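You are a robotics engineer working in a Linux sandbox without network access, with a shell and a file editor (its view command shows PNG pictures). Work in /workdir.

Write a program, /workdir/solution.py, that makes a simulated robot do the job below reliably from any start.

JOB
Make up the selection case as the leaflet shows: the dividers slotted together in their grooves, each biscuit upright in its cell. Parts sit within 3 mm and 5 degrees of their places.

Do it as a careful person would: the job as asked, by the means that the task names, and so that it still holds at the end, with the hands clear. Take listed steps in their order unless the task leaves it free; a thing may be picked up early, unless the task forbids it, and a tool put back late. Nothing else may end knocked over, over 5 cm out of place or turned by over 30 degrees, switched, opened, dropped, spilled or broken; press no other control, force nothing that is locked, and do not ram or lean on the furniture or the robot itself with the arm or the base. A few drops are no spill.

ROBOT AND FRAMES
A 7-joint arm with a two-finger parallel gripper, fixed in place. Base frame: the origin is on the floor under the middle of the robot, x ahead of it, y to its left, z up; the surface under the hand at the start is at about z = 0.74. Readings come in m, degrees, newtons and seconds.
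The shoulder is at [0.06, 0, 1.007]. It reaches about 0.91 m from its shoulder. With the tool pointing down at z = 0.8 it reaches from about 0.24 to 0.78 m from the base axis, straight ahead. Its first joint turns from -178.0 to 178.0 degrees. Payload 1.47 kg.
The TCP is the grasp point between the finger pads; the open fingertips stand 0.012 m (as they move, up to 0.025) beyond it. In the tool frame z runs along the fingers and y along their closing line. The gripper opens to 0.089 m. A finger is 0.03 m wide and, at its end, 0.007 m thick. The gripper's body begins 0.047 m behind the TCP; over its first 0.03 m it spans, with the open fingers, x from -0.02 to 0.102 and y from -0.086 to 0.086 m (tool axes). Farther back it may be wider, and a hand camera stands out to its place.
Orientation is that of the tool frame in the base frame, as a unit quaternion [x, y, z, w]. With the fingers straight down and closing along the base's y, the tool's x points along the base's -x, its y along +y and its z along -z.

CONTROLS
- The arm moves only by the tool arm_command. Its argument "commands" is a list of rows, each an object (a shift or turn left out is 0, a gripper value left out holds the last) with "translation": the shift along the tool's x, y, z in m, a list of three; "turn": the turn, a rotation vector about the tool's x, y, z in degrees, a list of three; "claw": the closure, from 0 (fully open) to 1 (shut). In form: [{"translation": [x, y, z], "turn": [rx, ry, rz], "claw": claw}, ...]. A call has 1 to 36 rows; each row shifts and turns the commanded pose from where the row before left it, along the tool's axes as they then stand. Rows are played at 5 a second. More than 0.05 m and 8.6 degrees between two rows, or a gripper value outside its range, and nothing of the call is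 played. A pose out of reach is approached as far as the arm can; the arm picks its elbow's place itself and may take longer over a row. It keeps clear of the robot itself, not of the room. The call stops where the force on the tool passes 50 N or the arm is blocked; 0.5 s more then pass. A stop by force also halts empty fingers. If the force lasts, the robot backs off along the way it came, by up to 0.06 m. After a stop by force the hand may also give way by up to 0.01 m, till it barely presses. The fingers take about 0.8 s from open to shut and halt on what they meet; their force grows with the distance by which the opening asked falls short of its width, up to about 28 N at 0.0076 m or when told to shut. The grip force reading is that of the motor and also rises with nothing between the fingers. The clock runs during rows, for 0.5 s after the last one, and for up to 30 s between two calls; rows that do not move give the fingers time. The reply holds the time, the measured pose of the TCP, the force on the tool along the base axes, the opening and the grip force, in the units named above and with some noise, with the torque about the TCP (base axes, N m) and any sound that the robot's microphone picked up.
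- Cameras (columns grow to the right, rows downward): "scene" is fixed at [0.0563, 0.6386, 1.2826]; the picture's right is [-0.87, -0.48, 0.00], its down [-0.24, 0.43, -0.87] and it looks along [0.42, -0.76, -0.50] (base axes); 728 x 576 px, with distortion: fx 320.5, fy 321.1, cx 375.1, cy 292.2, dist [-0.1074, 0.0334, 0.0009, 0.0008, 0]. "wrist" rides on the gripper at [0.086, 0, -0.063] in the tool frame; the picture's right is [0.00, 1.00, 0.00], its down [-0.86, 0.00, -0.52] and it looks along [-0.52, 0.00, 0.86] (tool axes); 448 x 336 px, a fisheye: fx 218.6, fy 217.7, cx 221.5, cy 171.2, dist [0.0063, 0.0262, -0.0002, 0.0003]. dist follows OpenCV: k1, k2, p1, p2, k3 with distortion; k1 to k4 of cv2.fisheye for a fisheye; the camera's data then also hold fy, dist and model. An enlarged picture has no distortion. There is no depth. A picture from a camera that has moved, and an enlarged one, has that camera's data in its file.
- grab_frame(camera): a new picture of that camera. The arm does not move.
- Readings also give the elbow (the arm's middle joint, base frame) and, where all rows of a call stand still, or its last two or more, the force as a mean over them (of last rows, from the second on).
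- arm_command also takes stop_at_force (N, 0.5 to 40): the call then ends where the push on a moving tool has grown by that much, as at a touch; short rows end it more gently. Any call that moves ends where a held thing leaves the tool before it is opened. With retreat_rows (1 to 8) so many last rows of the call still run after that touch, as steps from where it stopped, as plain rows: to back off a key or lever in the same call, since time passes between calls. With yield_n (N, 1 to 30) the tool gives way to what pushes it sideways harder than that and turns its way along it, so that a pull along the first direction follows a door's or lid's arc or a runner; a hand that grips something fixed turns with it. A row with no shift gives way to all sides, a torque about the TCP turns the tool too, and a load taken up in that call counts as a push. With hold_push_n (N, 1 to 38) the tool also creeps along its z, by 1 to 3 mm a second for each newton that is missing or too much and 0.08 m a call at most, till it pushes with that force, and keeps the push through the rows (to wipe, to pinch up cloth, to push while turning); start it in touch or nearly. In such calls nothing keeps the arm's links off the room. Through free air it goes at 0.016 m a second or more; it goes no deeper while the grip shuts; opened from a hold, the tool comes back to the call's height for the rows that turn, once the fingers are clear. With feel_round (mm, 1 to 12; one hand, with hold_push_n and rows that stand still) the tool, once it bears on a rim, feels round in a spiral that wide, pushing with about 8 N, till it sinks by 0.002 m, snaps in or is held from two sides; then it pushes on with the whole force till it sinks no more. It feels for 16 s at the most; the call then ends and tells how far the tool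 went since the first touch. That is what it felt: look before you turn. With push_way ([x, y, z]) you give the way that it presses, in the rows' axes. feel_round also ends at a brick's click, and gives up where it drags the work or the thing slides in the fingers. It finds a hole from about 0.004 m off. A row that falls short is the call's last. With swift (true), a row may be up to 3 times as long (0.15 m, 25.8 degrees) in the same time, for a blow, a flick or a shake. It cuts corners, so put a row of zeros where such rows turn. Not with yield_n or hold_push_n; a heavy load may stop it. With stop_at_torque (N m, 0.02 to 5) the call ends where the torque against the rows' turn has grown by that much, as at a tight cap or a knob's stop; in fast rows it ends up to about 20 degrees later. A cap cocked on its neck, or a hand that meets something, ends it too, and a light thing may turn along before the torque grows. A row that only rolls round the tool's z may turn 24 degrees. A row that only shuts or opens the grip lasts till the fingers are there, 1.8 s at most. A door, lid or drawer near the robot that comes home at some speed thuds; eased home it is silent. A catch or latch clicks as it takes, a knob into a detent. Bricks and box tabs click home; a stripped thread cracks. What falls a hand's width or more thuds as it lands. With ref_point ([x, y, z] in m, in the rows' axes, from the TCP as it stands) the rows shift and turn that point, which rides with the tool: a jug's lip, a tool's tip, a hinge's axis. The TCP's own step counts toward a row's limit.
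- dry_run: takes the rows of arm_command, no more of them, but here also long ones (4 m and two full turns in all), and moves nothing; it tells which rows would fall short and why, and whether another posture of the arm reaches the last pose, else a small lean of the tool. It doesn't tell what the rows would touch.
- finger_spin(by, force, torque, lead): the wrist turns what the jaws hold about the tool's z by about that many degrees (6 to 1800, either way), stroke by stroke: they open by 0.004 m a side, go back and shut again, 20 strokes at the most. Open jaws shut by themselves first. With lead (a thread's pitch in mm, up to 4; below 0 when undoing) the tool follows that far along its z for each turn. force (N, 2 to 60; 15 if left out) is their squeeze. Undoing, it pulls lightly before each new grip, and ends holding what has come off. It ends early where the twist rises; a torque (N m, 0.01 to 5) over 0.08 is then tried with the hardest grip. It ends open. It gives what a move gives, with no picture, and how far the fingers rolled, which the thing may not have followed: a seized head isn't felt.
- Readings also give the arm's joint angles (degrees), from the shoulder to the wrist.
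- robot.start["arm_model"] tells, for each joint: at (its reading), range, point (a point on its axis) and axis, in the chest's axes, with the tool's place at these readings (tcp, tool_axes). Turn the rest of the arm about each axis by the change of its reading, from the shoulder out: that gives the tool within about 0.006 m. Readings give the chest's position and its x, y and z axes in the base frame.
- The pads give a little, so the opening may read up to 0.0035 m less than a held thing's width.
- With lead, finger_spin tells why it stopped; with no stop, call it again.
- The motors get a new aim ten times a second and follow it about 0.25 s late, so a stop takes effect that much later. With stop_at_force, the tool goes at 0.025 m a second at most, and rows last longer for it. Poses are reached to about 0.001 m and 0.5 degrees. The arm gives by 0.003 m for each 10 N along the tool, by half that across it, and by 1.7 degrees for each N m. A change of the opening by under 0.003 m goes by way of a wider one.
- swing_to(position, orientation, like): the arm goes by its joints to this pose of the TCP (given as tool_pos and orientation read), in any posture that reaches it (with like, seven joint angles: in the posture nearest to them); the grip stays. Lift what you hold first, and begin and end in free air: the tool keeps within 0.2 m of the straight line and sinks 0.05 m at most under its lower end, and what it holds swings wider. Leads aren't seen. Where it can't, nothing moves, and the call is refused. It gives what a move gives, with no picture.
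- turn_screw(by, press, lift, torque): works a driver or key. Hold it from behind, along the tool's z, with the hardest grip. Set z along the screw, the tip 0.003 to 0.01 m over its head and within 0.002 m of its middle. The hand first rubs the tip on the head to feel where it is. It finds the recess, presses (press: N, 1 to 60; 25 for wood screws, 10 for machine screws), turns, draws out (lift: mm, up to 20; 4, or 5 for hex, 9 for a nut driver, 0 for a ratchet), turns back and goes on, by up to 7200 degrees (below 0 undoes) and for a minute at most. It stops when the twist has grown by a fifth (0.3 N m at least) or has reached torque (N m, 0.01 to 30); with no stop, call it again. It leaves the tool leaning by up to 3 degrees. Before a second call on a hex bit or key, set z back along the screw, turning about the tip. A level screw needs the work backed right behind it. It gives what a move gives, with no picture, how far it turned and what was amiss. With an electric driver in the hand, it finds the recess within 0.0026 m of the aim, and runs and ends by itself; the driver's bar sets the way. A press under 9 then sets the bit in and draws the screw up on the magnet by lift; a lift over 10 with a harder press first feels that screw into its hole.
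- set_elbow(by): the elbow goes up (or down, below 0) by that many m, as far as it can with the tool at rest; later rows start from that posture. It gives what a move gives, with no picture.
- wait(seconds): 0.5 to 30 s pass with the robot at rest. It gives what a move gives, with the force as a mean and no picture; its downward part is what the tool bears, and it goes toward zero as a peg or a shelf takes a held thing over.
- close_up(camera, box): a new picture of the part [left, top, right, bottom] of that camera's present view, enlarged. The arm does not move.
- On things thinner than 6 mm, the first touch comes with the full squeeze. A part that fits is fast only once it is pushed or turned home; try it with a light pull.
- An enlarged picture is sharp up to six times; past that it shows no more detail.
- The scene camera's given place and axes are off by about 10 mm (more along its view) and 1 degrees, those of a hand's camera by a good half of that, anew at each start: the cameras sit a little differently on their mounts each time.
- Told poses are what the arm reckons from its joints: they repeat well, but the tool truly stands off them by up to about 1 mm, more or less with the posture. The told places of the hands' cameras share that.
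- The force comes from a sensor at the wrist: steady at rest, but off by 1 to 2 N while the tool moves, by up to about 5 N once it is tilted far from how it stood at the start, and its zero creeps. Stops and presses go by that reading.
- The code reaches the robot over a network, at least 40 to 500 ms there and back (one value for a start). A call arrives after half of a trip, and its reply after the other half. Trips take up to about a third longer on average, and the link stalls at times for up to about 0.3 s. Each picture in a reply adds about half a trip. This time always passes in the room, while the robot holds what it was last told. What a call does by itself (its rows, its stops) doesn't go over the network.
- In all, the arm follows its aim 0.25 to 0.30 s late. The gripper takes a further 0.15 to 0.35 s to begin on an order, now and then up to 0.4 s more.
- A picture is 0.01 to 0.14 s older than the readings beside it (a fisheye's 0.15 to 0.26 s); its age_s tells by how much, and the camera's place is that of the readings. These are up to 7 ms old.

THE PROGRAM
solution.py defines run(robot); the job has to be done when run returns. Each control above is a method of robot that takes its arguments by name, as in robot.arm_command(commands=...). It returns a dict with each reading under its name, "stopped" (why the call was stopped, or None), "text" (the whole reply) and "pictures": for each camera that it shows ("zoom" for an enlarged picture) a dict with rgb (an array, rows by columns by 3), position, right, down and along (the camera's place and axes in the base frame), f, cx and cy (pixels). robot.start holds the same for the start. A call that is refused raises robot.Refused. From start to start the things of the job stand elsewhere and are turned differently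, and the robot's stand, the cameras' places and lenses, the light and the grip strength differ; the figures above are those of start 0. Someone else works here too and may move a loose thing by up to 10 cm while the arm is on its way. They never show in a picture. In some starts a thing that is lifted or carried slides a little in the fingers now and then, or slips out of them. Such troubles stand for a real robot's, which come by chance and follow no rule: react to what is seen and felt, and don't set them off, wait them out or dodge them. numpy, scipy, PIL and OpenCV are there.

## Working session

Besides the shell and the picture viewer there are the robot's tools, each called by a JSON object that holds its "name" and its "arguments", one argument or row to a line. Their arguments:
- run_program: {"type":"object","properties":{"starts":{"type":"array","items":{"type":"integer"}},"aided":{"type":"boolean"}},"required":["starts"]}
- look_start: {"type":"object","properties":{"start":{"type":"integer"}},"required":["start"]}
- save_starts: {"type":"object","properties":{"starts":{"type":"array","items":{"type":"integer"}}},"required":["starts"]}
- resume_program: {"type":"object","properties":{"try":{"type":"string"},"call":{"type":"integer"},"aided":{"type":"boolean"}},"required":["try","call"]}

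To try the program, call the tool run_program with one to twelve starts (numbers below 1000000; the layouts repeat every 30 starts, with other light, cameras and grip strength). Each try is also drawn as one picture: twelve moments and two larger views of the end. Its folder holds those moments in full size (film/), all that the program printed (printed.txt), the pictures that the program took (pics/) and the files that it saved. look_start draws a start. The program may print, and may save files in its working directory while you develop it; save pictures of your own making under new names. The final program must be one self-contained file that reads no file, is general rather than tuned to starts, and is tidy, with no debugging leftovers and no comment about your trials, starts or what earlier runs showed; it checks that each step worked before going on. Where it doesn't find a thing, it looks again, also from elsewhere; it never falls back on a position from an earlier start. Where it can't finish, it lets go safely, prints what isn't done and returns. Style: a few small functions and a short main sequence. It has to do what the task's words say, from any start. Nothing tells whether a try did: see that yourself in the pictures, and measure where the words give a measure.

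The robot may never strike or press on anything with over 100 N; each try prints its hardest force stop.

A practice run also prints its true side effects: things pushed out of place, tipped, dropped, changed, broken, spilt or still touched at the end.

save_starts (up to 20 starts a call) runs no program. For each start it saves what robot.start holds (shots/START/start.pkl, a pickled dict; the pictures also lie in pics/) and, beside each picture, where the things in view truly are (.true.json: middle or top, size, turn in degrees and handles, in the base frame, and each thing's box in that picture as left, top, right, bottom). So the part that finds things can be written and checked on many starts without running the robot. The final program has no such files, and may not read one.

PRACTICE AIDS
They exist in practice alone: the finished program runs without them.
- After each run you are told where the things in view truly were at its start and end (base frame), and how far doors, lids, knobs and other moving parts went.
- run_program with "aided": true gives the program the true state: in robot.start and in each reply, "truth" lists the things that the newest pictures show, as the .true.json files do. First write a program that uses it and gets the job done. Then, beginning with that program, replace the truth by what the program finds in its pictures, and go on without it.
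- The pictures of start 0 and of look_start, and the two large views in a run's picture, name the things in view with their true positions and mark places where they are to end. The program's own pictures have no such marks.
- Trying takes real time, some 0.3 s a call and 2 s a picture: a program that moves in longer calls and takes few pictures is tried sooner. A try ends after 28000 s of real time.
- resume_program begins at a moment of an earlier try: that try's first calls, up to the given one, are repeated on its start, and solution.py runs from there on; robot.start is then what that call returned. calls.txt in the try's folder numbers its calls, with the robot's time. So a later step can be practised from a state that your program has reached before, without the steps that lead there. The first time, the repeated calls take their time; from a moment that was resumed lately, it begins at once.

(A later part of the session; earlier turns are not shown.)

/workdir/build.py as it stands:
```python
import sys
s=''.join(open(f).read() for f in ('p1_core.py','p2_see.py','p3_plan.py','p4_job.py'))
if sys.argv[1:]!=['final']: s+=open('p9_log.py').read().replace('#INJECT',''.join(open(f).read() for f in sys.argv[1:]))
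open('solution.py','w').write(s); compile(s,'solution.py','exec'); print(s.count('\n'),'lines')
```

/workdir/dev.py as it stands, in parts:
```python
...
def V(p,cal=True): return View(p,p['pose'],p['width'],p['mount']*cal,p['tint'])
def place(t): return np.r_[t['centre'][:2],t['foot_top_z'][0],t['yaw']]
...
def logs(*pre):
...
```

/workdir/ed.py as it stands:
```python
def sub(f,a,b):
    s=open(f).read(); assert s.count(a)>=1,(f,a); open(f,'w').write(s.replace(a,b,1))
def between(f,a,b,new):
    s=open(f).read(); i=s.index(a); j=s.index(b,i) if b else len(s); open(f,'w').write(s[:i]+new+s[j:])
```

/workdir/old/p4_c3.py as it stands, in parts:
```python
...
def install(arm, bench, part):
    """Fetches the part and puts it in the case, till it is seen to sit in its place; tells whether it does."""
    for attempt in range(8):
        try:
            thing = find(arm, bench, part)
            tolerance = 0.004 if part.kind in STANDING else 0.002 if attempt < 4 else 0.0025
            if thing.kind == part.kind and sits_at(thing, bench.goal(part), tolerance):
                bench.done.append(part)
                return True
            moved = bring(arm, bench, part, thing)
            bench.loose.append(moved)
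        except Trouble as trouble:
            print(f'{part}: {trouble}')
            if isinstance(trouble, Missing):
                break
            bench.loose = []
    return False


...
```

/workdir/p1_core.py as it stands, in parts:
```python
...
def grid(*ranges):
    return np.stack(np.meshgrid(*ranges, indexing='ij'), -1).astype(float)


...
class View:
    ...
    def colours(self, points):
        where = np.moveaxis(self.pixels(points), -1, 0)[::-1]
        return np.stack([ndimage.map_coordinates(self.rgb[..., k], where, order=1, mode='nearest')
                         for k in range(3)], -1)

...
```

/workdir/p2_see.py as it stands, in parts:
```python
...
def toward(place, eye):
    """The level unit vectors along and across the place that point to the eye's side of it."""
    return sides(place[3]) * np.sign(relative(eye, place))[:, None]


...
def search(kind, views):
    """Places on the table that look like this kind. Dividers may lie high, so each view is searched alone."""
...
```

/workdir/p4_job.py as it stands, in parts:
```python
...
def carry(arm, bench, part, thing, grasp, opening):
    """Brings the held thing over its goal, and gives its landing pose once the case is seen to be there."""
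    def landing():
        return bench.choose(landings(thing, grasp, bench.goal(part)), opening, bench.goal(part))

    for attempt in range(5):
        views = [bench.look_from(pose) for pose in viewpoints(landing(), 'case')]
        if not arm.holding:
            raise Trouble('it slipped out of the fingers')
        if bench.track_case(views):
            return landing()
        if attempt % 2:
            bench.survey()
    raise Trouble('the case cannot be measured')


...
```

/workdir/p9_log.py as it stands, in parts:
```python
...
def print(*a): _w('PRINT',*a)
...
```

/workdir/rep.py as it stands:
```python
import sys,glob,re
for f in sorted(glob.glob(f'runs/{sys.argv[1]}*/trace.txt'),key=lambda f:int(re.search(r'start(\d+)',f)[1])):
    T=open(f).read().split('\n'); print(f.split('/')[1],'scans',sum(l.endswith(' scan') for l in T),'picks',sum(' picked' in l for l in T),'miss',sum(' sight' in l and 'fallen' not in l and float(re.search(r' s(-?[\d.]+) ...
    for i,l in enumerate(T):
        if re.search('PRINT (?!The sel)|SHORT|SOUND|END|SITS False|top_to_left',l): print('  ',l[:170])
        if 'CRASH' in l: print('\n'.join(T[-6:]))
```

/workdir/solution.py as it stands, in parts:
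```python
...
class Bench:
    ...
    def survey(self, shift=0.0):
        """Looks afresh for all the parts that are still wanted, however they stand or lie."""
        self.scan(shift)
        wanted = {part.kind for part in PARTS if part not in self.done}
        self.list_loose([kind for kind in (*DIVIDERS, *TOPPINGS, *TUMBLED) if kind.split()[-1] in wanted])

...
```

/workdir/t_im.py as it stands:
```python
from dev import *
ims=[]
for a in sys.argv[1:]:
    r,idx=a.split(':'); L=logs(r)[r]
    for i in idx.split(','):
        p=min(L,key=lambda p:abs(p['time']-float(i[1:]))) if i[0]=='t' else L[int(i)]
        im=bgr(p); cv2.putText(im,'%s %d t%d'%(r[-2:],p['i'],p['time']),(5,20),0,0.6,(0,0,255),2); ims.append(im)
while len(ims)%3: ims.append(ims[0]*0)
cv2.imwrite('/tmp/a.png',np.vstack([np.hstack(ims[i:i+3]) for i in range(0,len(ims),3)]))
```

```bash
cd /workdir && python3 rep.py 051 | cut -c1-150; python3 t_im.py 051_start316:-3,-2,-1
```

```text
051_start312 scans 1 picks 13 miss 0
    489.1 END [1.  1.  0.1 0.9 1.  1.3 0.2 0.8 1.1 0.8 1.1 0.8 0.9] tilt 0.0 cpu 20
051_start316 scans 1 picks 13 miss 0
    601.7 END [0.3 0.3 0.9 0.3 1.  1.6 0.5 0.5 1.8 0.9 0.4 0.4 0.4] tilt 0.0 cpu 19
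051_start318 scans 1 picks 14 miss 0
    206.2   SITS False lemon [-2.2 -0.4  1.3] s0.46
    538.8 END [0.9 1.  0.9 1.1 1.  1.2 1.1 1.3 1.2 2.  0.2 0.8 1.1] tilt 1.0 cpu 19
051_start337 scans 1 picks 13 miss 0
    527.8 END [1.1 0.6 1.  1.2 2.2 1.2 0.3 0.8 1.5 0.7 1.2 0.4 1.8] tilt 0.0 cpu 19
051_start348 scans 1 picks 13 miss 0
    517.4 END [1.  0.1 1.  1.  1.  1.2 1.6 0.8 1.3 0.2 1.4 0.8 0.2] tilt 2.0 cpu 19
051_start363 scans 2 picks 13 miss 2
    537.0 END [0.6 0.4 0.4 1.1 0.  0.8 1.2 0.2 0.8 2.1 1.1 1.2 0.7] tilt 0.0 cpu 32
051_start389 scans 2 picks 14 miss 0
    599.4   SITS False pistachio [2.2 0.7 0. ] s0.31
    607.0   SITS False pistachio [2.7 0.6 1.9] s0.36
    623.1 PRINT pistachio biscuit for place (-1, 1): the fingers did not get hold of it
    647.3   SITS False pistachio [ 3.7 -2.8  4.5] s0.31
    679.1 END [0.9 1.1 0.8 0.2 0.  2.  0.7 0.7 0.7 0.6 1.  1.  0.6] tilt 0.0 cpu 22
051_start395 scans 1 picks 14 miss 0
    583.9 END [1.1 0.5 1.1 0.5 0.  1.5 0.1 0.1 0.1 0.1 1.1 0.1 0.9] tilt 0.0 cpu 20
051_start422 scans 2 picks 15 miss 2
    554.2   SITS False gem [ 0.2  3.1 -0.8] s0.33
    598.2 END [0.8 0.6 0.9 0.5 0.  0.7 2.  1.  1.2 1.8 1.8 1.8 0.9] tilt 0.0 cpu 29
051_start448 scans 2 picks 13 miss 0
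    407.2 PRINT chocolate biscuit for place (0, -1): the fingers did not get hold of it
    664.6 END [0.6 0.4 0.6 0.4 1.4 0.7 0.7 1.4 0.4 0.5 1.  2.  1.2] tilt 0.0 cpu 25
051_start449 scans 2 picks 15 miss 0
    260.9   SITS False jam [-0.8  2.   0.4] s0.37
    373.6 PRINT pistachio biscuit for place (-1, 1): stopped in row 4: the held thing left the tool; the commanded pose is now the measured one
    536.1 END [0.2 0.2 0.2 0.2 0.  0.4 0.7 0.4 0.7 1.5 1.  1.5 1.7] tilt 0.0 cpu 24
051_start453 scans 2 picks 13 miss 6
    599.9 END [0.6 0.6 0.6 0.4 1.  0.8 1.2 0.8 1.6 1.2 1.  1.9 0.3] tilt 0.0 cpu 33
```

```bash
cd /workdir && cat > t_cell.py <<'E'
import glob,re,sys
n=0
for f in sorted(glob.glob('runs/0[3-9]*/trace.txt')):
    if f<'runs/'+sys.argv[1]: continue
    T=open(f).read().split('\n')
    for i,l in enumerate(T):
        if 'SITS False' in l and re.search('lemon|jam|choc|pist|gem',l):
            seq=[]
            for m in T[i+1:i+16]:
                if 'SITS' in m: seq.append(re.sub(r'\s+',' ',m[7:])); break
                if 'lower' in m: seq.append('L'+re.search(r'\[(.*?)\]',m)[1].split()[-1])
                if 'picked' in m: seq.append('P'+m.split()[-2])
                if 'PRINT' in m: seq.append('!'+m.split(':')[1][:22])
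            print(f.split('/')[1][:13],re.sub(r'\s+',' ',l.replace('SITS False','')),'|',' '.join(seq))
E
python3 t_cell.py 036 | cut -c1-170
```

```text
036_start102  251.2 lemon [-4.3 -5.6 0.1] s0.52 | L4.6 ! the fingers did not g  SITS False lemon [-4.2 -2.2 0.7] s0.49
036_start102  290.1 lemon [-4.2 -2.2 0.7] s0.49 | L2.9 P0.036 L0.6  SITS True lemon [-0.3 -0.3 -0.7] s0.52
036_start102  347.1 jam [ 1. 2.6 -1.8] s0.40 | L2.4 P0.0364 L-0.1  SITS True jam [-1.9 0. 1. ] s0.46
036_start102  404.5 jam [6.4 0.8 0.9] s0.41 | L3.7 P0.0364 L1.2  SITS True jam [-0.2 -0.5 0.8] s0.40
036_start102  461.8 chocolate [1.9 5.9 0.1] s0.62 | L0.1 P0.0382 L0.5  SITS True chocolate [-0.1 0.6 -0.3] s0.57
036_start102  520.0 chocolate [ 6.4 -5.9 0.7] s0.53 | L4.8 ! the fingers did not g  SITS False chocolate [ 7.1 -4.1 -0.9] s0.51
036_start102  554.5 chocolate [ 7.1 -4.1 -0.9] s0.51 | L4.1 ! the fingers did not g  SITS False chocolate [ 6.4 -0.6 0.2] s0.51
036_start102  589.4 chocolate [ 6.4 -0.6 0.2] s0.51 | L-0.6 P0.0385 L-0.2  SITS True chocolate [ 0.2 -0.1 0.9] s0.57
036_start102  645.7 pistachio [-0.8 3.2 -0.5] s0.43 | L0.2 P0.0371 L1.  SITS True pistachio [0.8 0.2 1.6] s0.36
036_start102  707.2 pistachio [ 0.9 -6.7 1. ] s0.36 | L0.2 P0.0382 L0.3  SITS True pistachio [-0.2 0.6 0.4] s0.40
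036_start102  761.9 gem [-5.7 -5.9 -0.2] s0.39 | L4.8 ! the fingers did not g  SITS False gem [-5.8 -2.8 -0.7] s0.33
036_start102  793.1 gem [-5.8 -2.8 -0.7] s0.33 | L0. P0.0374 L-0.  SITS True gem [ 0.1 -0.2 0.2] s0.36
037_start198  292.2 lemon [-8.9 2.6 0. ] s0.56 | L5.6 ! the fingers did not g  SITS False lemon [-7.1 3. 1.6] s0.51
037_start198  332.6 lemon [-7.1 3. 1.6] s0.51 | L0.9 P0.0368 L1.5  SITS True lemon [-0.3 1.4 1.8] s0.46
037_start198  391.5 jam [ 2.8 -0.2 -1.2] s0.40 | L0.3 P0.0381 L0.1  SITS True jam [-0. -0.2 0. ] s0.43
037_start198  448.8 jam [-7.2 2.4 -0.8] s0.41 | L0.1 P0.0384 L-0.7  SITS True jam [ 0.6 0.5 -0.4] s0.45
037_start198  505.2 chocolate [-3.5 -6.8 -0.2] s0.53 | L7. ! the fingers did not g  SITS False chocolate [-2.7 -6.3 -1. ] s0.54
037_start198  543.0 chocolate [-2.7 -6.3 -1. ] s0.54 | L6.9 ! the fingers did not g  SITS False chocolate [-2.5 -4.1 1. ] s0.48
037_start198  577.8 chocolate [-2.5 -4.1 1. ] s0.48 | L5.7 ! the fingers did not g  SITS False chocolate [-1.6 -2.2 0.2] s0.47
037_start198  618.7 chocolate [-1.6 -2.2 0.2] s0.47 | L4.3 P0.0365 ! stopped in row 4 L0.1 P0.0397 L31. L30.9
037_start198 1562.8 chocolate [ 8.1 6.7 -0. ] s0.61 | L5.2 ! the fingers did not g  SITS False chocolate [ 7.6 6.5 -1. ] s0.44
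037_start198 1601.7 chocolate [ 7.6 6.5 -1. ] s0.44 | L5.2 ! the fingers did not g  SITS False chocolate [ 7.1 6.8 -0.3] s0.43
037_start198 1635.2 chocolate [ 7.1 6.8 -0.3] s0.43 | L5.5 ! the fingers did not g  SITS False chocolate [ 5.8 6.8 -0.4] s0.43
037_start198 1669.8 chocolate [ 5.8 6.8 -0.4] s0.43 | L5.9 ! the fingers did not g  SITS False chocolate [3.2 7.1 1. ] s0.44
037_start198 1705.4 chocolate [3.2 7.1 1. ] s0.44 | L5. ! the fingers did not g  SITS False chocolate [ 2.9 7. -0.4] s0.38
037_start198 1741.3 chocolate [ 2.9 7. -0.4] s0.38 | L0.4 P0.0378 L-0.2  SITS True chocolate [0.3 0.3 1.1] s0.55
037_start198 1799.5 pistachio [ 2.9 1.3 -0.2] s0.37 | L0.7 P0.0378 L0.9  SITS True pistachio [ 1.8 -1. 2.7] s0.40
037_start198 1854.8 pistachio [-1.2 7.9 2.7] s0.37 | L8.2 ! the fingers did not g  SITS False pistachio [-1.3 8.1 3.4] s0.37
037_start198 1890.5 pistachio [-1.3 8.1 3.4] s0.37 | L8.1 ! the fingers did not g  SITS False pistachio [-1.5 7.6 3. ] s0.37
037_start198 1925.8 pistachio [-1.5 7.6 3. ] s0.37 | L8.3 ! the fingers did not g  SITS False pistachio [-1.2 7.2 4. ] s0.36
037_start198 1961.2 pistachio [-1.2 7.2 4. ] s0.36 | L8.2 ! the fingers did not g  SITS False pistachio [-1.3 7.8 3.3] s0.35
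037_start198 1996.4 pistachio [-1.3 7.8 3.3] s0.35 | L8.2 ! the fingers did not g  SITS False pistachio [-1.4 7.2 4.1] s0.37
037_start198 2031.8 pistachio [-1.4 7.2 4.1] s0.37 | L8.1 ! the fingers did not g  SITS False pistachio [-1.3 6.4 3.6] s0.34
037_start198 2067.4 pistachio [-1.3 6.4 3.6] s0.34 | L8.3 ! the fingers did not g  SITS False pistachio [-1. 6.4 3.8] s0.35
037_start198 2103.1 pistachio [-1. 6.4 3.8] s0.35 | L8.3 ! the fingers did not g  SITS False pistachio [-1.4 5.7 4.2] s0.33
037_start198 2138.1 pistachio [-1.4 5.7 4.2] s0.33 | L8.2 ! the fingers did not g  SITS False pistachio [-1.6 6.1 3.4] s0.34
037_start198 2178.3 pistachio [-1.6 6.1 3.4] s0.34 | L8.4 ! the fingers did not g  SITS False pistachio [-0.9 6. -0.5] s0.38
037_start198 2213.4 pistachio [-0.9 6. -0.5] s0.38 | L8.2 ! the fingers did not g  SITS False pistachio [-0.7 5. 0.9] s0.40
037_start198 2248.8 pistachio [-0.7 5. 0.9] s0.40 | L5.5 ! the fingers did not g  SITS False pistachio [-1. 2.8 2.1] s0.36
037_start198 2284.2 pistachio [-1. 2.8 2.1] s0.36 | L-0. P0.0381 L0.5  SITS True pistachio [ 1.4 -0.2 2.5] s0.36
037_start198 2341.3 gem [ 5.2 -1. -2.5] s0.34 | L0. P0.0381 L-0.7  SITS True gem [-0.2 0.6 -1.4] s0.35
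037_start198 2404.4 pistachio [ 2. -1.3 0. ] s0.28 |  SITS True gem [0. 0. 0.] s0.25
038_start168  296.8 lemon [-5.4 4. 0.9] s0.48 | L19.8  SITS False lemon [-5.3 3.9 0.5] s0.47
038_start168  317.9 lemon [-5.3 3.9 0.5] s0.47 | L19.9  SITS False lemon [-5.5 4.1 0.2] s0.45
038_start168  339.1 lemon [-5.5 4.1 0.2] s0.45 | L20.2  SITS False lemon [-5.2 4.1 1.1] s0.47
038_start168  359.8 lemon [-5.2 4.1 1.1] s0.47 | L19.2  SITS False lemon [-5.3 3.6 0.6] s0.47
038_start168  381.0 lemon [-5.3 3.6 0.6] s0.47 | L20.  SITS False lemon [-5.2 4.2 1. ] s0.45
038_start168  402.1 lemon [-5.2 4.2 1. ] s0.45 | L19.6  SITS False lemon [-5.3 3.8 0. ] s0.47
038_start168  423.2 lemon [-5.3 3.8 0. ] s0.47 | L20.6  SITS False lemon [-5.2 4.1 1. ] s0.47
038_start168  444.3 lemon [-5.2 4.1 1. ] s0.47 | L19.6  SITS False lemon [-5.1 3.7 0.4] s0.44
038_start168  465.6 lemon [-5.1 3.7 0.4] s0.44 | L20.  SITS False lemon [-5.3 3.9 0.5] s0.46
038_start168  486.5 lemon [-5.3 3.9 0.5] s0.46 | L20.3  SITS False lemon [-5.3 4. 1.2] s0.45
038_start168  507.6 lemon [-5.3 4. 1.2] s0.45 | L19.1  SITS False lemon [-5.2 4.2 1.6] s0.47
038_start168  528.8 lemon [-5.2 4.2 1.6] s0.47 | L18.9  SITS False lemon [-5.2 4.1 0.1] s0.46
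038_start168  550.4 lemon [-5.2 4.1 0.1] s0.46 | L20.3  SITS False lemon [-5.2 4. 0.1] s0.45
038_start168  572.1 lemon [-5.2 4. 0.1] s0.45 | L20.6  SITS False lemon [-5.4 4. 0.5] s0.47
038_start168  593.6 lemon [-5.4 4. 0.5] s0.47 | L20.1  SITS False lemon [-5.1 4.2 1.3] s0.48
038_start168  614.8 lemon [-5.1 4.2 1.3] s0.48 | L19.3  SITS False lemon [-5.3 4.1 0.7] s0.47
038_start168  636.1 lemon [-5.3 4.1 0.7] s0.47 | L19.7  SITS False lemon [-5.2 3.9 0.7] s0.47
038_start168  657.1 lemon [-5.2 3.9 0.7] s0.47 | L19.6  SITS False lemon [-5.2 3.9 0.7] s0.45
038_start168  678.2 lemon [-5.2 3.9 0.7] s0.45 | L19.8 L0. P0.04  SITS False jam [ 2.5 0.8 -0.9] s0.39
038_start168  730.6 jam [ 2.5 0.8 -0.9] s0.39 | L20.3  SITS False jam [ 2.8 0.7 -1.1] s0.40
038_start168  751.2 jam [ 2.8 0.7 -1.1] s0.40 | L20.6  SITS False jam [ 2.7 0.5 -1.1] s0.39
038_start168  771.9 jam [ 2.7 0.5 -1.1] s0.39 | L20.6  SITS False jam [ 2.7 0.3 -1.4] s0.38
038_start168  792.4 jam [ 2.7 0.3 -1.4] s0.38 | L21.  SITS False jam [ 2.6 0.6 -0.2] s0.41
038_start168  813.1 jam [ 2.6 0.6 -0.2] s0.41 | L19.8  SITS False jam [ 2.4 0.8 -0.8] s0.39
038_start168  833.8 jam [ 2.4 0.8 -0.8] s0.39 | L20.4  SITS False jam [ 2.6 1.1 -1. ] s0.41
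038_start168  855.0 jam [ 2.6 1.1 -1. ] s0.41 | L20.5  SITS True jam [ 2.3 0.8 -1.4] s0.40
038_start168  913.2 jam [-7.7 1.5 -1.7] s0.38 | L26.4  SITS False jam [-7.8 1.2 -1.2] s0.41
038_start168  930.4 jam [-7.8 1.2 -1.2] s0.41 | L25.9  SITS False jam [-8. 1.6 -1.9] s0.38
038_start168  947.5 jam [-8. 1.6 -1.9] s0.38 | L26.5  SITS False jam [-7.8 1.3 -0.7] s0.38
038_start168  964.4 jam [-7.8 1.3 -0.7] s0.38 | L25.3  SITS False jam [-7.8 1.5 -1.2] s0.38
038_start168  981.7 jam [-7.8 1.5 -1.2] s0.38 | L26.  SITS False jam [-7.9 1.4 -1.7] s0.39
038_start168  999.3 jam [-7.9 1.4 -1.7] s0.39 | L26.3  SITS False jam [-7.6 1.5 -0.5] s0.39
038_start168 1016.9 jam [-7.6 1.5 -0.5] s0.39 | L24.9  SITS False jam [-7.7 1.4 -1.7] s0.40
038_start168 1034.2 jam [-7.7 1.4 -1.7] s0.40 | L26.5  SITS False jam [-7.9 1.7 -2.2] s0.38
038_start168 1051.5 jam [-7.9 1.7 -2.2] s0.38 | L26.9  SITS False jam [-7.8 1.5 -0.5] s0.39
038_start168 1069.4 jam [-7.8 1.5 -0.5] s0.39 | L25.2  SITS False jam [-7.7 1.4 -1. ] s0.39
038_start168 1087.0 jam [-7.7 1.4 -1. ] s0.39 | L25.6  SITS False jam [-7.8 1.4 -1.5] s0.39
038_start168 1104.2 jam [-7.8 1.4 -1.5] s0.39 | L26.1  SITS False jam [-7.6 1. -1.5] s0.38
038_start168 1121.3 jam [-7.6 1. -1.5] s0.38 | L26.  SITS False jam [-7.7 1.2 -1.5] s0.40
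038_start168 1138.3 jam [-7.7 1.2 -1.5] s0.40 | L25.8  SITS False jam [-8. 1.5 -1.5] s0.39
038_start168 1155.9 jam [-8. 1.5 -1.5] s0.39 | L25.9  SITS False jam [-7.7 1.5 -1.9] s0.38
038_start168 1172.9 jam [-7.7 1.5 -1.9] s0.38 | L26.6  SITS False jam [-7.9 1.3 -1.9] s0.40
038_start168 1189.9 jam [-7.9 1.3 -1.9] s0.40 | L26.5  SITS False jam [-7.6 1.1 -0.7] s0.39
038_start168 1207.6 jam [-7.6 1.1 -0.7] s0.39 | L25.2  SITS False jam [-7.5 1.4 -1.1] s0.39
038_start168 1224.9 jam [-7.5 1.4 -1.1] s0.39 | L25.9 L-0.8 P0.0396
038_start168 1303.2 chocolate [-0.5 -4.1 -1.6] s0.47 | L26.1  SITS False chocolate [-0.4 -3.6 0.1] s0.48
038_start168 1324.0 chocolate [-0.4 -3.6 0.1] s0.48 | L24.6  SITS False chocolate [-0.6 -3.9 -0.6] s0.52
038_start168 1345.5 chocolate [-0.6 -3.9 -0.6] s0.52 | L25.1  SITS False chocolate [-0.6 -3.7 -0.2] s0.48
038_start168 1366.8 chocolate [-0.6 -3.7 -0.2] s0.48 | L24.7  SITS False chocolate [-0.9 -3.9 -1.1] s0.46
038_start168 1387.8 chocolate [-0.9 -3.9 -1.1] s0.46 | L25.6  SITS False chocolate [-0.4 -3.7 -0.5] s0.50
038_start168 1409.1 chocolate [-0.4 -3.7 -0.5] s0.50 | L24.9  SITS False chocolate [-0.6 -3.7 -0.4] s0.48
038_start168 1430.7 chocolate [-0.6 -3.7 -0.4] s0.48 | L24.9  SITS False chocolate [-0.5 -3.7 -1.1] s0.51
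038_start168 1451.6 chocolate [-0.5 -3.7 -1.1] s0.51 | L25.6  SITS False chocolate [-0.8 -3.7 -0.9] s0.48
038_start168 1472.8 chocolate [-0.8 -3.7 -0.9] s0.48 | L25.4  SITS False chocolate [-0.4 -3.7 0.2] s0.47
038_start168 1493.7 chocolate [-0.4 -3.7 0.2] s0.47 | L24.3  SITS False chocolate [-0.4 -3.7 -0.2] s0.50
038_start168 1514.9 chocolate [-0.4 -3.7 -0.2] s0.50 | L24.7  SITS False chocolate [-0.5 -3.9 -0.5] s0.51
038_start168 1535.8 chocolate [-0.5 -3.9 -0.5] s0.51 | L25.  SITS False chocolate [-0.5 -3.9 -0.8] s0.48
038_start168 1556.7 chocolate [-0.5 -3.9 -0.8] s0.48 | L25.3  SITS False chocolate [-0.6 -3.9 -0.7] s0.53
038_start168 1577.7 chocolate [-0.6 -3.9 -0.7] s0.53 | L25.3  SITS False chocolate [-0.4 -3.7 -0.2] s0.51
038_start168 1599.0 chocolate [-0.4 -3.7 -0.2] s0.51 | L24.8  SITS False chocolate [-0.4 -3.9 -0.5] s0.49
038_start168 1620.2 chocolate [-0.4 -3.9 -0.5] s0.49 | L25.1  SITS False chocolate [-0.4 -3.7 0.4] s0.50
038_start168 1641.6 chocolate [-0.4 -3.7 0.4] s0.50 | L24.1  SITS False chocolate [-0.4 -3.7 -0.3] s0.51
038_start168 1662.5 chocolate [-0.4 -3.7 -0.3] s0.51 | L25.1  SITS False chocolate [-0.8 -3.9 -0.7] s0.48
038_start168 1683.8 chocolate [-0.8 -3.9 -0.7] s0.48 | L25.3 L25.2 L24.1
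038_start168 2152.7 pistachio [-6.7 -7.2 2.2] s0.36 | L21.  SITS False pistachio [-7.3 -7.3 -0.4] s0.36
038_start168 2173.4 pistachio [-7.3 -7.3 -0.4] s0.36 | L23.6  SITS False pistachio [-6.8 -7. 2.4] s0.37
038_start168 2193.8 pistachio [-6.8 -7. 2.4] s0.37 | L20.8  SITS False pistachio [-7.2 -7.6 -1.2] s0.40
038_start168 2214.9 pistachio [-7.2 -7.6 -1.2] s0.40 | L24.3  SITS False pistachio [-6.7 -6.6 3.6] s0.37
038_start168 2235.1 pistachio [-6.7 -6.6 3.6] s0.37 | L19.6  SITS False pistachio [-7.3 -7.8 -1.5] s0.40
038_start168 2255.8 pistachio [-7.3 -7.8 -1.5] s0.40 | L24.8  SITS False pistachio [-6.4 -6.5 3.7] s0.37
038_start168 2276.8 pistachio [-6.4 -6.5 3.7] s0.37 | L19.7  SITS False pistachio [-6.7 -6.9 1.9] s0.37
038_start168 2298.1 pistachio [-6.7 -6.9 1.9] s0.37 | L21.6  SITS False pistachio [-6.9 -7.2 1.5] s0.37
038_start168 2319.1 pistachio [-6.9 -7.2 1.5] s0.37 | L21.8  SITS False pistachio [-6.8 -7.4 0.7] s0.37
038_start168 2340.1 pistachio [-6.8 -7.4 0.7] s0.37 | L22.5  SITS False pistachio [-7. -7.1 1.7] s0.37
038_start168 2360.4 pistachio [-7. -7.1 1.7] s0.37 | L21.6  SITS False pistachio [-7.3 -7.6 -0.3] s0.38
038_start168 2381.4 pistachio [-7.3 -7.6 -0.3] s0.38 | L23.4  SITS False pistachio [-6.7 -6.8 2.9] s0.36
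038_start168 2402.2 pistachio [-6.7 -6.8 2.9] s0.36 | L20.3  SITS False pistachio [-6.8 -7. 0.7] s0.36
038_start168 2422.8 pistachio [-6.8 -7. 0.7] s0.36 | L22.3  SITS False pistachio [-6.6 -6.8 1.9] s0.36
038_start168 2443.4 pistachio [-6.6 -6.8 1.9] s0.36 | L21.1  SITS False pistachio [-6.8 -7.1 1.5] s0.35
038_start168 2464.0 pistachio [-6.8 -7.1 1.5] s0.35 | L21.8  SITS False pistachio [-6.6 -6.7 2.1] s0.36
038_start168 2485.0 pistachio [-6.6 -6.7 2.1] s0.36 | L21.  SITS False pistachio [-6.5 -7. 1.9] s0.37
038_start168 2505.6 pistachio [-6.5 -7. 1.9] s0.37 | L21.3  SITS False pistachio [-6.9 -7.2 0.7] s0.35
038_start168 2526.3 pistachio [-6.9 -7.2 0.7] s0.35 | L22.4 L25.8 L22.3
038_start168 2990.6 gem [ 2.2 1.3 -2.2] s0.33 | L31.6  SITS False gem [ 1.9 1.4 -1. ] s0.33
038_start168 3008.4 gem [ 1.9 1.4 -1. ] s0.33 | L30.2  SITS False gem [ 1.9 1.5 -2.3] s0.37
038_start168 3025.6 gem [ 1.9 1.5 -2.3] s0.37 | L31.7  SITS False gem [ 1.8 1.1 -0.8] s0.34
038_start168 3043.0 gem [ 1.8 1.1 -0.8] s0.34 | L30.  SITS False gem [ 1.9 1.1 -1.3] s0.37
038_start168 3060.3 gem [ 1.9 1.1 -1.3] s0.37 | L30.3  SITS False gem [ 1.9 1.1 -0.8] s0.35
038_start168 3077.8 gem [ 1.9 1.1 -0.8] s0.35 | L30.3  SITS False gem [ 1.9 1.1 -2.5] s0.38
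038_start168 3095.0 gem [ 1.9 1.1 -2.5] s0.38 | L31.8  SITS True gem [ 1.8 1.3 -2.3] s0.34
038_start168 3149.4 gem [6.7 0.8 0.2] s0.34 | L24.1  SITS False gem [ 6.7 0.8 -0.2] s0.35
038_start168 3170.5 gem [ 6.7 0.8 -0.2] s0.35 | L24.4  SITS False gem [ 6.7 0.8 -0.4] s0.34
038_start168 3192.3 gem [ 6.7 0.8 -0.4] s0.34 | L24.6  SITS False gem [6.8 0.9 0.8] s0.35
038_start168 3213.9 gem [6.8 0.9 0.8] s0.35 | L23.4  SITS False gem [ 6.6 0.7 -0.5] s0.35
038_start168 3235.0 gem [ 6.6 0.7 -0.5] s0.35 | L24.6  SITS False gem [ 6.8 1.1 -0.4] s0.35
038_start168 3256.0 gem [ 6.8 1.1 -0.4] s0.35 | L24.5  SITS False gem [6.7 0.9 0.1] s0.34
038_start168 3277.0 gem [6.7 0.9 0.1] s0.34 | L24.4  SITS False gem [6.9 0.9 0.9] s0.35
038_start168 3298.3 gem [6.9 0.9 0.9] s0.35 | L23.5  SITS False gem [6.7 0.8 0.6] s0.35
038_start168 3320.1 gem [6.7 0.8 0.6] s0.35 | L23.6  SITS False gem [6.9 1.3 0.6] s0.34
038_start168 3341.4 gem [6.9 1.3 0.6] s0.34 | L23.4  SITS False gem [6.8 1.3 0.3] s0.36
038_start168 3362.7 gem [6.8 1.3 0.3] s0.36 | L23.9  SITS False gem [6.7 0.8 0.3] s0.34
038_start168 3383.8 gem [6.7 0.8 0.3] s0.34 | L23.8  SITS False gem [6.7 1.1 0.1] s0.35
038_start168 3405.5 gem [6.7 1.1 0.1] s0.35 | L24.  SITS False gem [6.9 1. 0.2] s0.34
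038_start168 3426.6 gem [6.9 1. 0.2] s0.34 | L24.3  SITS False gem [6.9 1.2 0.5] s0.35
038_start168 3447.8 gem [6.9 1.2 0.5] s0.35 | L23.7  SITS False gem [6.9 1.1 0. ] s0.35
038_start168 3469.1 gem [6.9 1.1 0. ] s0.35 | L24.2  SITS False gem [6.7 0.9 0.5] s0.36
038_start168 3491.1 gem [6.7 0.9 0.5] s0.36 | L23.6  SITS False gem [6.6 1.1 0.8] s0.36
038_start168 3512.5 gem [6.6 1.1 0.8] s0.36 | L23.6  SITS False gem [ 6.7 0.7 -0.3] s0.34
038_start168 3534.2 gem [ 6.7 0.7 -0.3] s0.34 | L24.5  SITS False jam [2.9 0. 0. ] s0.40
038_start168 3558.2 jam [2.9 0. 0. ] s0.40 |  SITS False gem [2.5 0.9 0. ] s0.27
038_start168 3558.2 gem [2.5 0.9 0. ] s0.27 |  SITS False jam [2.4 0.2 0.3] s0.39
038_start168 3564.8 jam [2.4 0.2 0.3] s0.39 | L19.2  SITS False jam [ 2.7 1.1 -0.5] s0.40
038_start168 3588.1 jam [ 2.7 1.1 -0.5] s0.40 | L20.2  SITS False jam [ 2.7 0.6 -1.4] s0.40
038_start168 3609.2 jam [ 2.7 0.6 -1.4] s0.40 | L20.8  SITS False jam [ 2.6 0.9 -0.2] s0.40
038_start168 3630.0 jam [ 2.6 0.9 -0.2] s0.40 | L19.6  SITS False jam [2.4 0.9 1.9] s0.40
038_start168 3649.2 jam [2.4 0.9 1.9] s0.40 | L17.7  SITS False jam [ 2.7 0.5 -1.1] s0.40
038_start168 3671.7 jam [ 2.7 0.5 -1.1] s0.40 | L20.5  SITS False jam [ 2.7 0.9 -0.8] s0.40
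038_start168 3693.4 jam [ 2.7 0.9 -0.8] s0.40 | L20.3  SITS False jam [ 2.7 1. -0.5] s0.37
038_start168 3714.7 jam [ 2.7 1. -0.5] s0.37 | L20.1  SITS False jam [ 2.5 0.9 -1.2] s0.39
038_start168 3736.1 jam [ 2.5 0.9 -1.2] s0.39 | L20.8  SITS False jam [ 2.5 0.9 -1.5] s0.40
038_start168 3757.2 jam [ 2.5 0.9 -1.5] s0.40 | L21.  SITS False jam [ 2.5 1. -1.1] s0.37
038_start168 3779.1 jam [ 2.5 1. -1.1] s0.37 | L20.7  SITS False jam [ 2.6 0.8 -1. ] s0.37
038_start168 3800.2 jam [ 2.6 0.8 -1. ] s0.37 | L20.6  SITS False jam [ 2.5 1. -0.6] s0.38
038_start168 3821.2 jam [ 2.5 1. -0.6] s0.38 | L20.  SITS True jam [2.3 0.9 1. ] s0.41
039_start198  323.8 lemon [-4.7 4.1 2.1] s0.51 | L5.3 ! the fingers did not g  SITS False lemon [-1.1 3.8 1.4] s0.48
039_start198  361.3 lemon [-1.1 3.8 1.4] s0.48 | L0.3 P0.0384 L1.  SITS True lemon [-0.7 0.2 3.2] s0.46
039_start198  411.6 jam [3.2 2.2 2. ] s0.38 | L0. P0.0378 L0.6  SITS True jam [ 0.4 -0.4 0.3] s0.44
039_start198  465.0 jam [-7.7 1.8 -1.3] s0.40 | L-0.6 P0.0387 L0.2  SITS True jam [-0.4 -0.4 0. ] s0.46
039_start198  516.2 chocolate [-3. -4.6 -0.7] s0.54 | L6.2 ! the fingers did not g  SITS False chocolate [-2.3 -4.2 -0.7] s0.52
039_start198  551.1 chocolate [-2.3 -4.2 -0.7] s0.52 | L0.5 P0.0384 L0.5  SITS True chocolate [-0.3 0.6 -0.3] s0.52
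039_start198  604.9 chocolate [6.1 6.4 0.5] s0.58 | L5.6 ! the fingers did not g  SITS False chocolate [3.2 7.4 0.1] s0.41
039_start198  641.7 chocolate [3.2 7.4 0.1] s0.41 | L5.4 ! the fingers did not g  SITS False chocolate [ 2.8 7.3 -0.1] s0.39
039_start198  674.7 chocolate [ 2.8 7.3 -0.1] s0.39 | L4.7 ! the fingers did not g  SITS False chocolate [2.1 7.1 0. ] s0.39
039_start198  708.4 chocolate [2.1 7.1 0. ] s0.39 | L4.7 P0.0358 L0.  SITS True chocolate [-0.4 -0.8 0. ] s0.53
039_start198  762.8 pistachio [3.5 2.7 3.6] s0.36 | L-0.3 P0.0381 L0.2  SITS True pistachio [ 0.2 -0.9 3.6] s0.42
039_start198  814.8 pistachio [-1.7 8. 3.5] s0.37 | L8.1 ! the fingers did not g  SITS False pistachio [-2.2 7.2 3.4] s0.34
039_start198  846.5 pistachio [-2.2 7.2 3.4] s0.34 | L8.1 ! the fingers did not g  SITS False pistachio [-2.2 6.8 3.7] s0.34
039_start198  879.0 pistachio [-2.2 6.8 3.7] s0.34 | L8.2 ! the fingers did not g  SITS False pistachio [-2.1 5.7 0.4] s0.40
039_start198  911.0 pistachio [-2.1 5.7 0.4] s0.40 | L6.8 ! the fingers did not g  SITS False pistachio [-0.2 3.4 5.8] s0.32
039_start198  941.6 pistachio [-0.2 3.4 5.8] s0.32 | L2.6 P0.0368 L3.7  SITS True pistachio [-0.1 -1.3 2.1] s0.38
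039_start198  994.3 gem [ 5.8 1.5 -1.9] s0.35 | L-0.1 P0.0381 L0.6  SITS True gem [ 0.2 -0.7 -0.7] s0.33
039_start198 1055.5 pistachio [ 1.3 -1.8 0. ] s0.28 |  SITS True gem [ 0.7 -0.5 0. ] s0.26
040_start104  383.0 pistachio [-0.3 2.1 2.4] s0.39 | L-0.9 P0.0393 L0.3  SITS True pistachio [-1. -0.2 3.3] s0.38
040_start180  582.6 pistachio [ 2. -1.1 0. ] s0.34 |  SITS True gem [ 0.2 -0.2 0. ] s0.31
040_start181  225.8 lemon [ 0.6 -2.4 1.8] s0.47 | L0.3 P0.0383 L0.7  SITS True lemon [-0.4 0.1 1.3] s0.52
040_start185  630.5 gem [ 0.2 -2.5 0. ] s0.22 | ! <lambda>() got an une ! gem biscuit for place
040_start188  292.4 jam [-2.1 0.6 1. ] s0.50 | L-0.1 P0.0384 L0.2  SITS True jam [ 0.3 -0.9 0.7] s0.44
050_start324  428.8 jam [-0.5 2.8 -2.9] s0.37 | L3.3 P0.0364 L-0.3  SITS True jam [ 0.9 -0.9 -2.3] s0.36
050_start324  722.3 pistachio [1.7 1.5 0. ] s0.35 |  SITS True pistachio [ 1.1 -0.3 0. ] s0.34
050_start362  239.6 lemon [-0. 2.7 -0.2] s0.49 | L2.6 P0.0369 L-0.2  SITS True lemon [-0.7 0.8 -0.4] s0.48
050_start362  640.0 pistachio [-2. 1.1 0. ] s0.33 |  SITS True pistachio [ 1.1 -0.6 0. ] s0.31
050_start446  312.4 jam [-1.6 -1.3 0.4] s0.45 | L3.8 P0.036 L0.3  SITS True jam [ 0.6 -0.5 -0.7] s0.44
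050_start446  510.3 pistachio [2. 0.8 0. ] s0.39 | L4.9 ! the fingers did not g  SITS False pistachio [ 1.7 -3.8 4.5] s0.34
050_start446  552.0 pistachio [ 1.7 -3.8 4.5] s0.34 | L3.7 P0.036 L4.6  SITS True pistachio [-1.4 1.2 2.4] s0.37
051_start318  206.2 lemon [-2.2 -0.4 1.3] s0.46 | L4.1 P0.0364 L1.2  SITS True lemon [ 0.6 -0.5 1.3] s0.47
051_start389  599.4 pistachio [2.2 0.7 0. ] s0.31 |  SITS True pistachio [ 1.1 -0. 0. ] s0.29
051_start389  607.0 pistachio [2.7 0.6 1.9] s0.36 | L4.4 ! the fingers did not g  SITS False pistachio [ 3.7 -2.8 4.5] s0.31
051_start389  647.3 pistachio [ 3.7 -2.8 4.5] s0.31 | L-0.9 P0.0372 L0.3  SITS True pistachio [-0.8 -0.6 1.7] s0.35
051_start422  554.2 gem [ 0.2 3.1 -0.8] s0.33 | L2.8 P0.0367 L1.2  SITS True gem [-0.4 -0.3 -0.4] s0.32
051_start449  260.9 jam [-0.8 2. 0.4] s0.37 | L4.2 P0.0364 L0.3  SITS True jam [ 0.5 0.2 -1.1] s0.44
```

```bash
cd /workdir && cat dev.py | head -30; cat > t_flank.py <<'E'
from dev import *
import re,glob
S=sys.modules.get('solution') or None
out=[]
for f in sorted(glob.glob('runs/05[01]*/trace.txt'))+sorted(glob.glob('runs/040*/trace.txt')):
    r=f.split('/')[1]; L=None
    for l in open(f):
        m=re.search(r'tri (\d+) black \[(.*?)\] s(\S+) err \[(.*?)\]',l)
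        if m:
            L=L or logs(r)[r]; v=V(L[int(m[1])]); place=np.array(m[2].split(),float); err=np.array(m[4].split(),float)
            face=grid(np.linspace(-0.08,0.08,33),[0.002],[0.012,0.016,0.02])@[*toward(place,v.eye),Z]
            out.append((np.hypot(*err[:2])<10,float(m[3]),np.median(v.colours(place[:3]+face)[...,1])/np.median(v.rgb[...,1]),r))
T=[o for o in out if o[0]]
print('true',len(T),'min score',min(o[1] for o in T),'max ratio',sorted(round(float(o[2]),2) for o in T)[-5:])
print('false',[(o[1],round(float(o[2]),2),o[3]) for o in out if not o[0]])
E
python3 t_flank.py 2>&1 | tail -5
```

```text
import pickle,numpy as np,cv2,sys,time
from mont import mont
np.set_printoptions(suppress=True, linewidth=220, precision=2)
for f in ('p1_core.py','p2_see.py','p3_plan.py'):
    try: exec(compile(open(f).read(),f,'exec'))
    except FileNotFoundError: pass
def data():
    F=pickle.load(open('fish.pkl','rb')); M=pickle.load(open('mounts.pkl','rb'))
    for r in F:
        for p in F[r]: p['mount'],p['tint']=M[r]; p['run']=r[9:]
    return F
def V(p,cal=True): return View(p,p['pose'],p['width'],p['mount']*cal,p['tint'])
def place(t): return np.r_[t['centre'][:2],t['foot_top_z'][0],t['yaw']]
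def true(p,name,near=None):
    near=p['pose'] if near is None else near
    return min((place(t) for t in p['truth'] if t['name']==name),key=lambda q:apart(q,near))
N={'selection case':'case','cream divider':'cream','black divider':'black','lemon round':'lemon','jam drop':'jam','chocolate cup':'chocolate','pistachio macaron':'pistachio','iced gem':'gem'}
def logs(*pre):
    import glob
    from lib import load
    out={}
    for q in pre:
        for d in sorted(glob.glob(f'runs/{q}*')):
            r=d[5:]; out[r]=load(r)
            for i,p in enumerate(out[r]): p['mount'],p['tint']=out[r][-1]['mount'],out[r][-1]['tint']; p['run']=r; p['i']=i
    return out
def truths(p,kind): return [place(t) for t in p['truth'] if N.get(t['name'])==kind]
def scans(L):
    S=[p for p in L if p['tag'].endswith('scan')]; return [S[i:i+4] for i in range(0,len(S)-3,4)]
def bgr(p): return p['rgb'][...,::-1].copy()
true 128 min score 0.34 max ratio [0.29, 0.29, 0.29, 0.3, 0.3]
false [(0.14, 0.86, '050_start26'), (0.14, 0.89, '050_start26'), (-0.1, 0.79, '051_start363')]
```

```bash
cd /workdir && python3 - <<'E'
from ed import *
sub('p4_job.py',"""    for attempt in range(5):
        views = [bench.look_from""","""    for attempt in range(8):
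        views = [bench.look_from""")
sub('p4_job.py',"        if attempt % 2:\n            bench.survey()","        if attempt % 3 == 2:\n            bench.survey()")
E
python3 build.py final && cp solution.py final_v2.py && awk 'length>120' solution.py | wc -l; grep -nE "open\(|truth|pickle|imwrite|import os|\bstart\b|trial|debug" solution.py; python3 -m pyflakes solution.py 2>&1 | head -3; python3 - <<'E'
import ast,re
s=open('/workdir/solution.py').read(); t=ast.parse(s)
names=[n.name for n in ast.walk(t) if isinstance(n,(ast.FunctionDef,ast.ClassDef))]+re.findall(r'\b[A-Z][A-Z_]+\b',s)
print('unused',[n for n in set(names) if len(re.findall(r'\b'+n+r'\b',s))<2])
print('longest',sorted(((n.end_lineno-n.lineno+1,n.name) for n in ast.walk(t) if isinstance(n,ast.FunctionDef)),reverse=True)[:4])
E
cat > judge.py <<'E'
import re,sys,numpy as np
P=[('cream',0,.5,0),('cream',0,-.5,0),('black',.5,0,90),('black',-.5,0,90),('lemon',0,0,0),('jam',-1,0,0),('jam',1,0,0),('choc',0,1,0),('choc',0,-1,0),('pist',-1,1,0),('pist',1,-1,0),('gem',1,1,0),('gem',-1,-1,0)]
for line in sys.stdin:
    if not line.strip(): continue
    name,rest=line.split(':'); T=[(w[0],np.array(w[1:],float)) for w in map(str.split,rest.split(';'))]
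    c=T[0][1]; a=np.radians(c[3]); u,v=np.array([np.cos(a),np.sin(a)]),np.array([-np.sin(a),np.cos(a)]); E=[];Y=[]
    for k,i,j,t in P:
        g=np.r_[c[:2]+62*(i*u+j*v),758 if k in('cream','black') else 759]
        d,q=min(((np.linalg.norm(q[:3]-g),tuple(q)) for n,q in T if n==k),default=(99,None)); E.append(d if d<30 else np.nan)
        if q and len(q)>3: Y.append(abs((q[3]-c[3]-t+90)%180-90))
    print(name,np.round(E,1),'max',np.nanmax(E).round(1),'yaw',max(Y))
E
```

```text
1163 lines
0
342:    return max((measure_divider(kind, start, view) for start in [guess, *starts]), key=lambda thing: thing.score)
463:        state = least_squares(lambda trial: np.concatenate([*errors(trial, sightings), 30 * trial[3:]]), state,
554:        self.robot, self.reading, self.asked = robot, robot.start, OPEN
python3.13: No module named pyflakes
unused ['run', 'ZX']
longest [(23, 'refine'), (22, 'candidates'), (20, 'rescue'), (20, 'install')]
```

```bash
cd /workdir && sed -i 's/lambda trial: np.concatenate(\[\*errors(trial, sightings), 30 \* trial\[3:\]\])/lambda guess: np.concatenate([*errors(guess, sightings), 30 * guess[3:]])/' p2_see.py && python3 build.py final && cp solution.py final_v2.py && grep -c trial solution.py; grep -n "#" solution.py | grep -v -- "-----" | cut -c1-140; md5sum solution.py
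```

```text
1163 lines
0
29:# The leaflet's steps. Places are in cells from the middle of the case, along its labelled wall and across it.
107:        self.rgb += 3 * np.maximum(self.rgb.min(-1, keepdims=True) - 230 / tint.max(), 0)  # what burns out is brighter
158:# for each biscuit the height and the radius of its topping, and the range of hues that it shows
161:# a biscuit that lies on its side or upside down is known by the hue of its paper cup
163:# for each kind a mix of red, green and blue that is higher inside its outline than outside
168:# from close by a black divider can gleam brighter than what is round it, so hue counts for more there
170:# for the rough search: its step, how far inside and outside the outline it looks, and its step of yaw
266:            if kind == 'case':  # the foot of a wall that faces the camera shows too
592:                self.reading = self.robot.wait(seconds=1)  # the fingers' reading counts only once they are at rest
823:# The hand poses in which a thing can be taken, the fingers' opening as they come, squeeze and leave, and the widest
824:# opening that they can show with nothing but that thing between them.
1049:        rest = rest._replace(turn=rest.turn + 180)  # from there it is turned round with a better grasp
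1074:    if thing.kind in TUMBLED or thing.kind in TOPPINGS and grasp[4] > 22:  # such a lean does not fit into a cell
1076:    if part.kind in TOPPINGS and apart(thing.place, bench.goal(part)) < 0.015:  # it only has to be centred
1157:    except Exception as trouble:  # whatever it is, the hand still has to be freed and taken clear
c6d8cad7c7bfb5e0fbd59d5390a21dc4  solution.py
```

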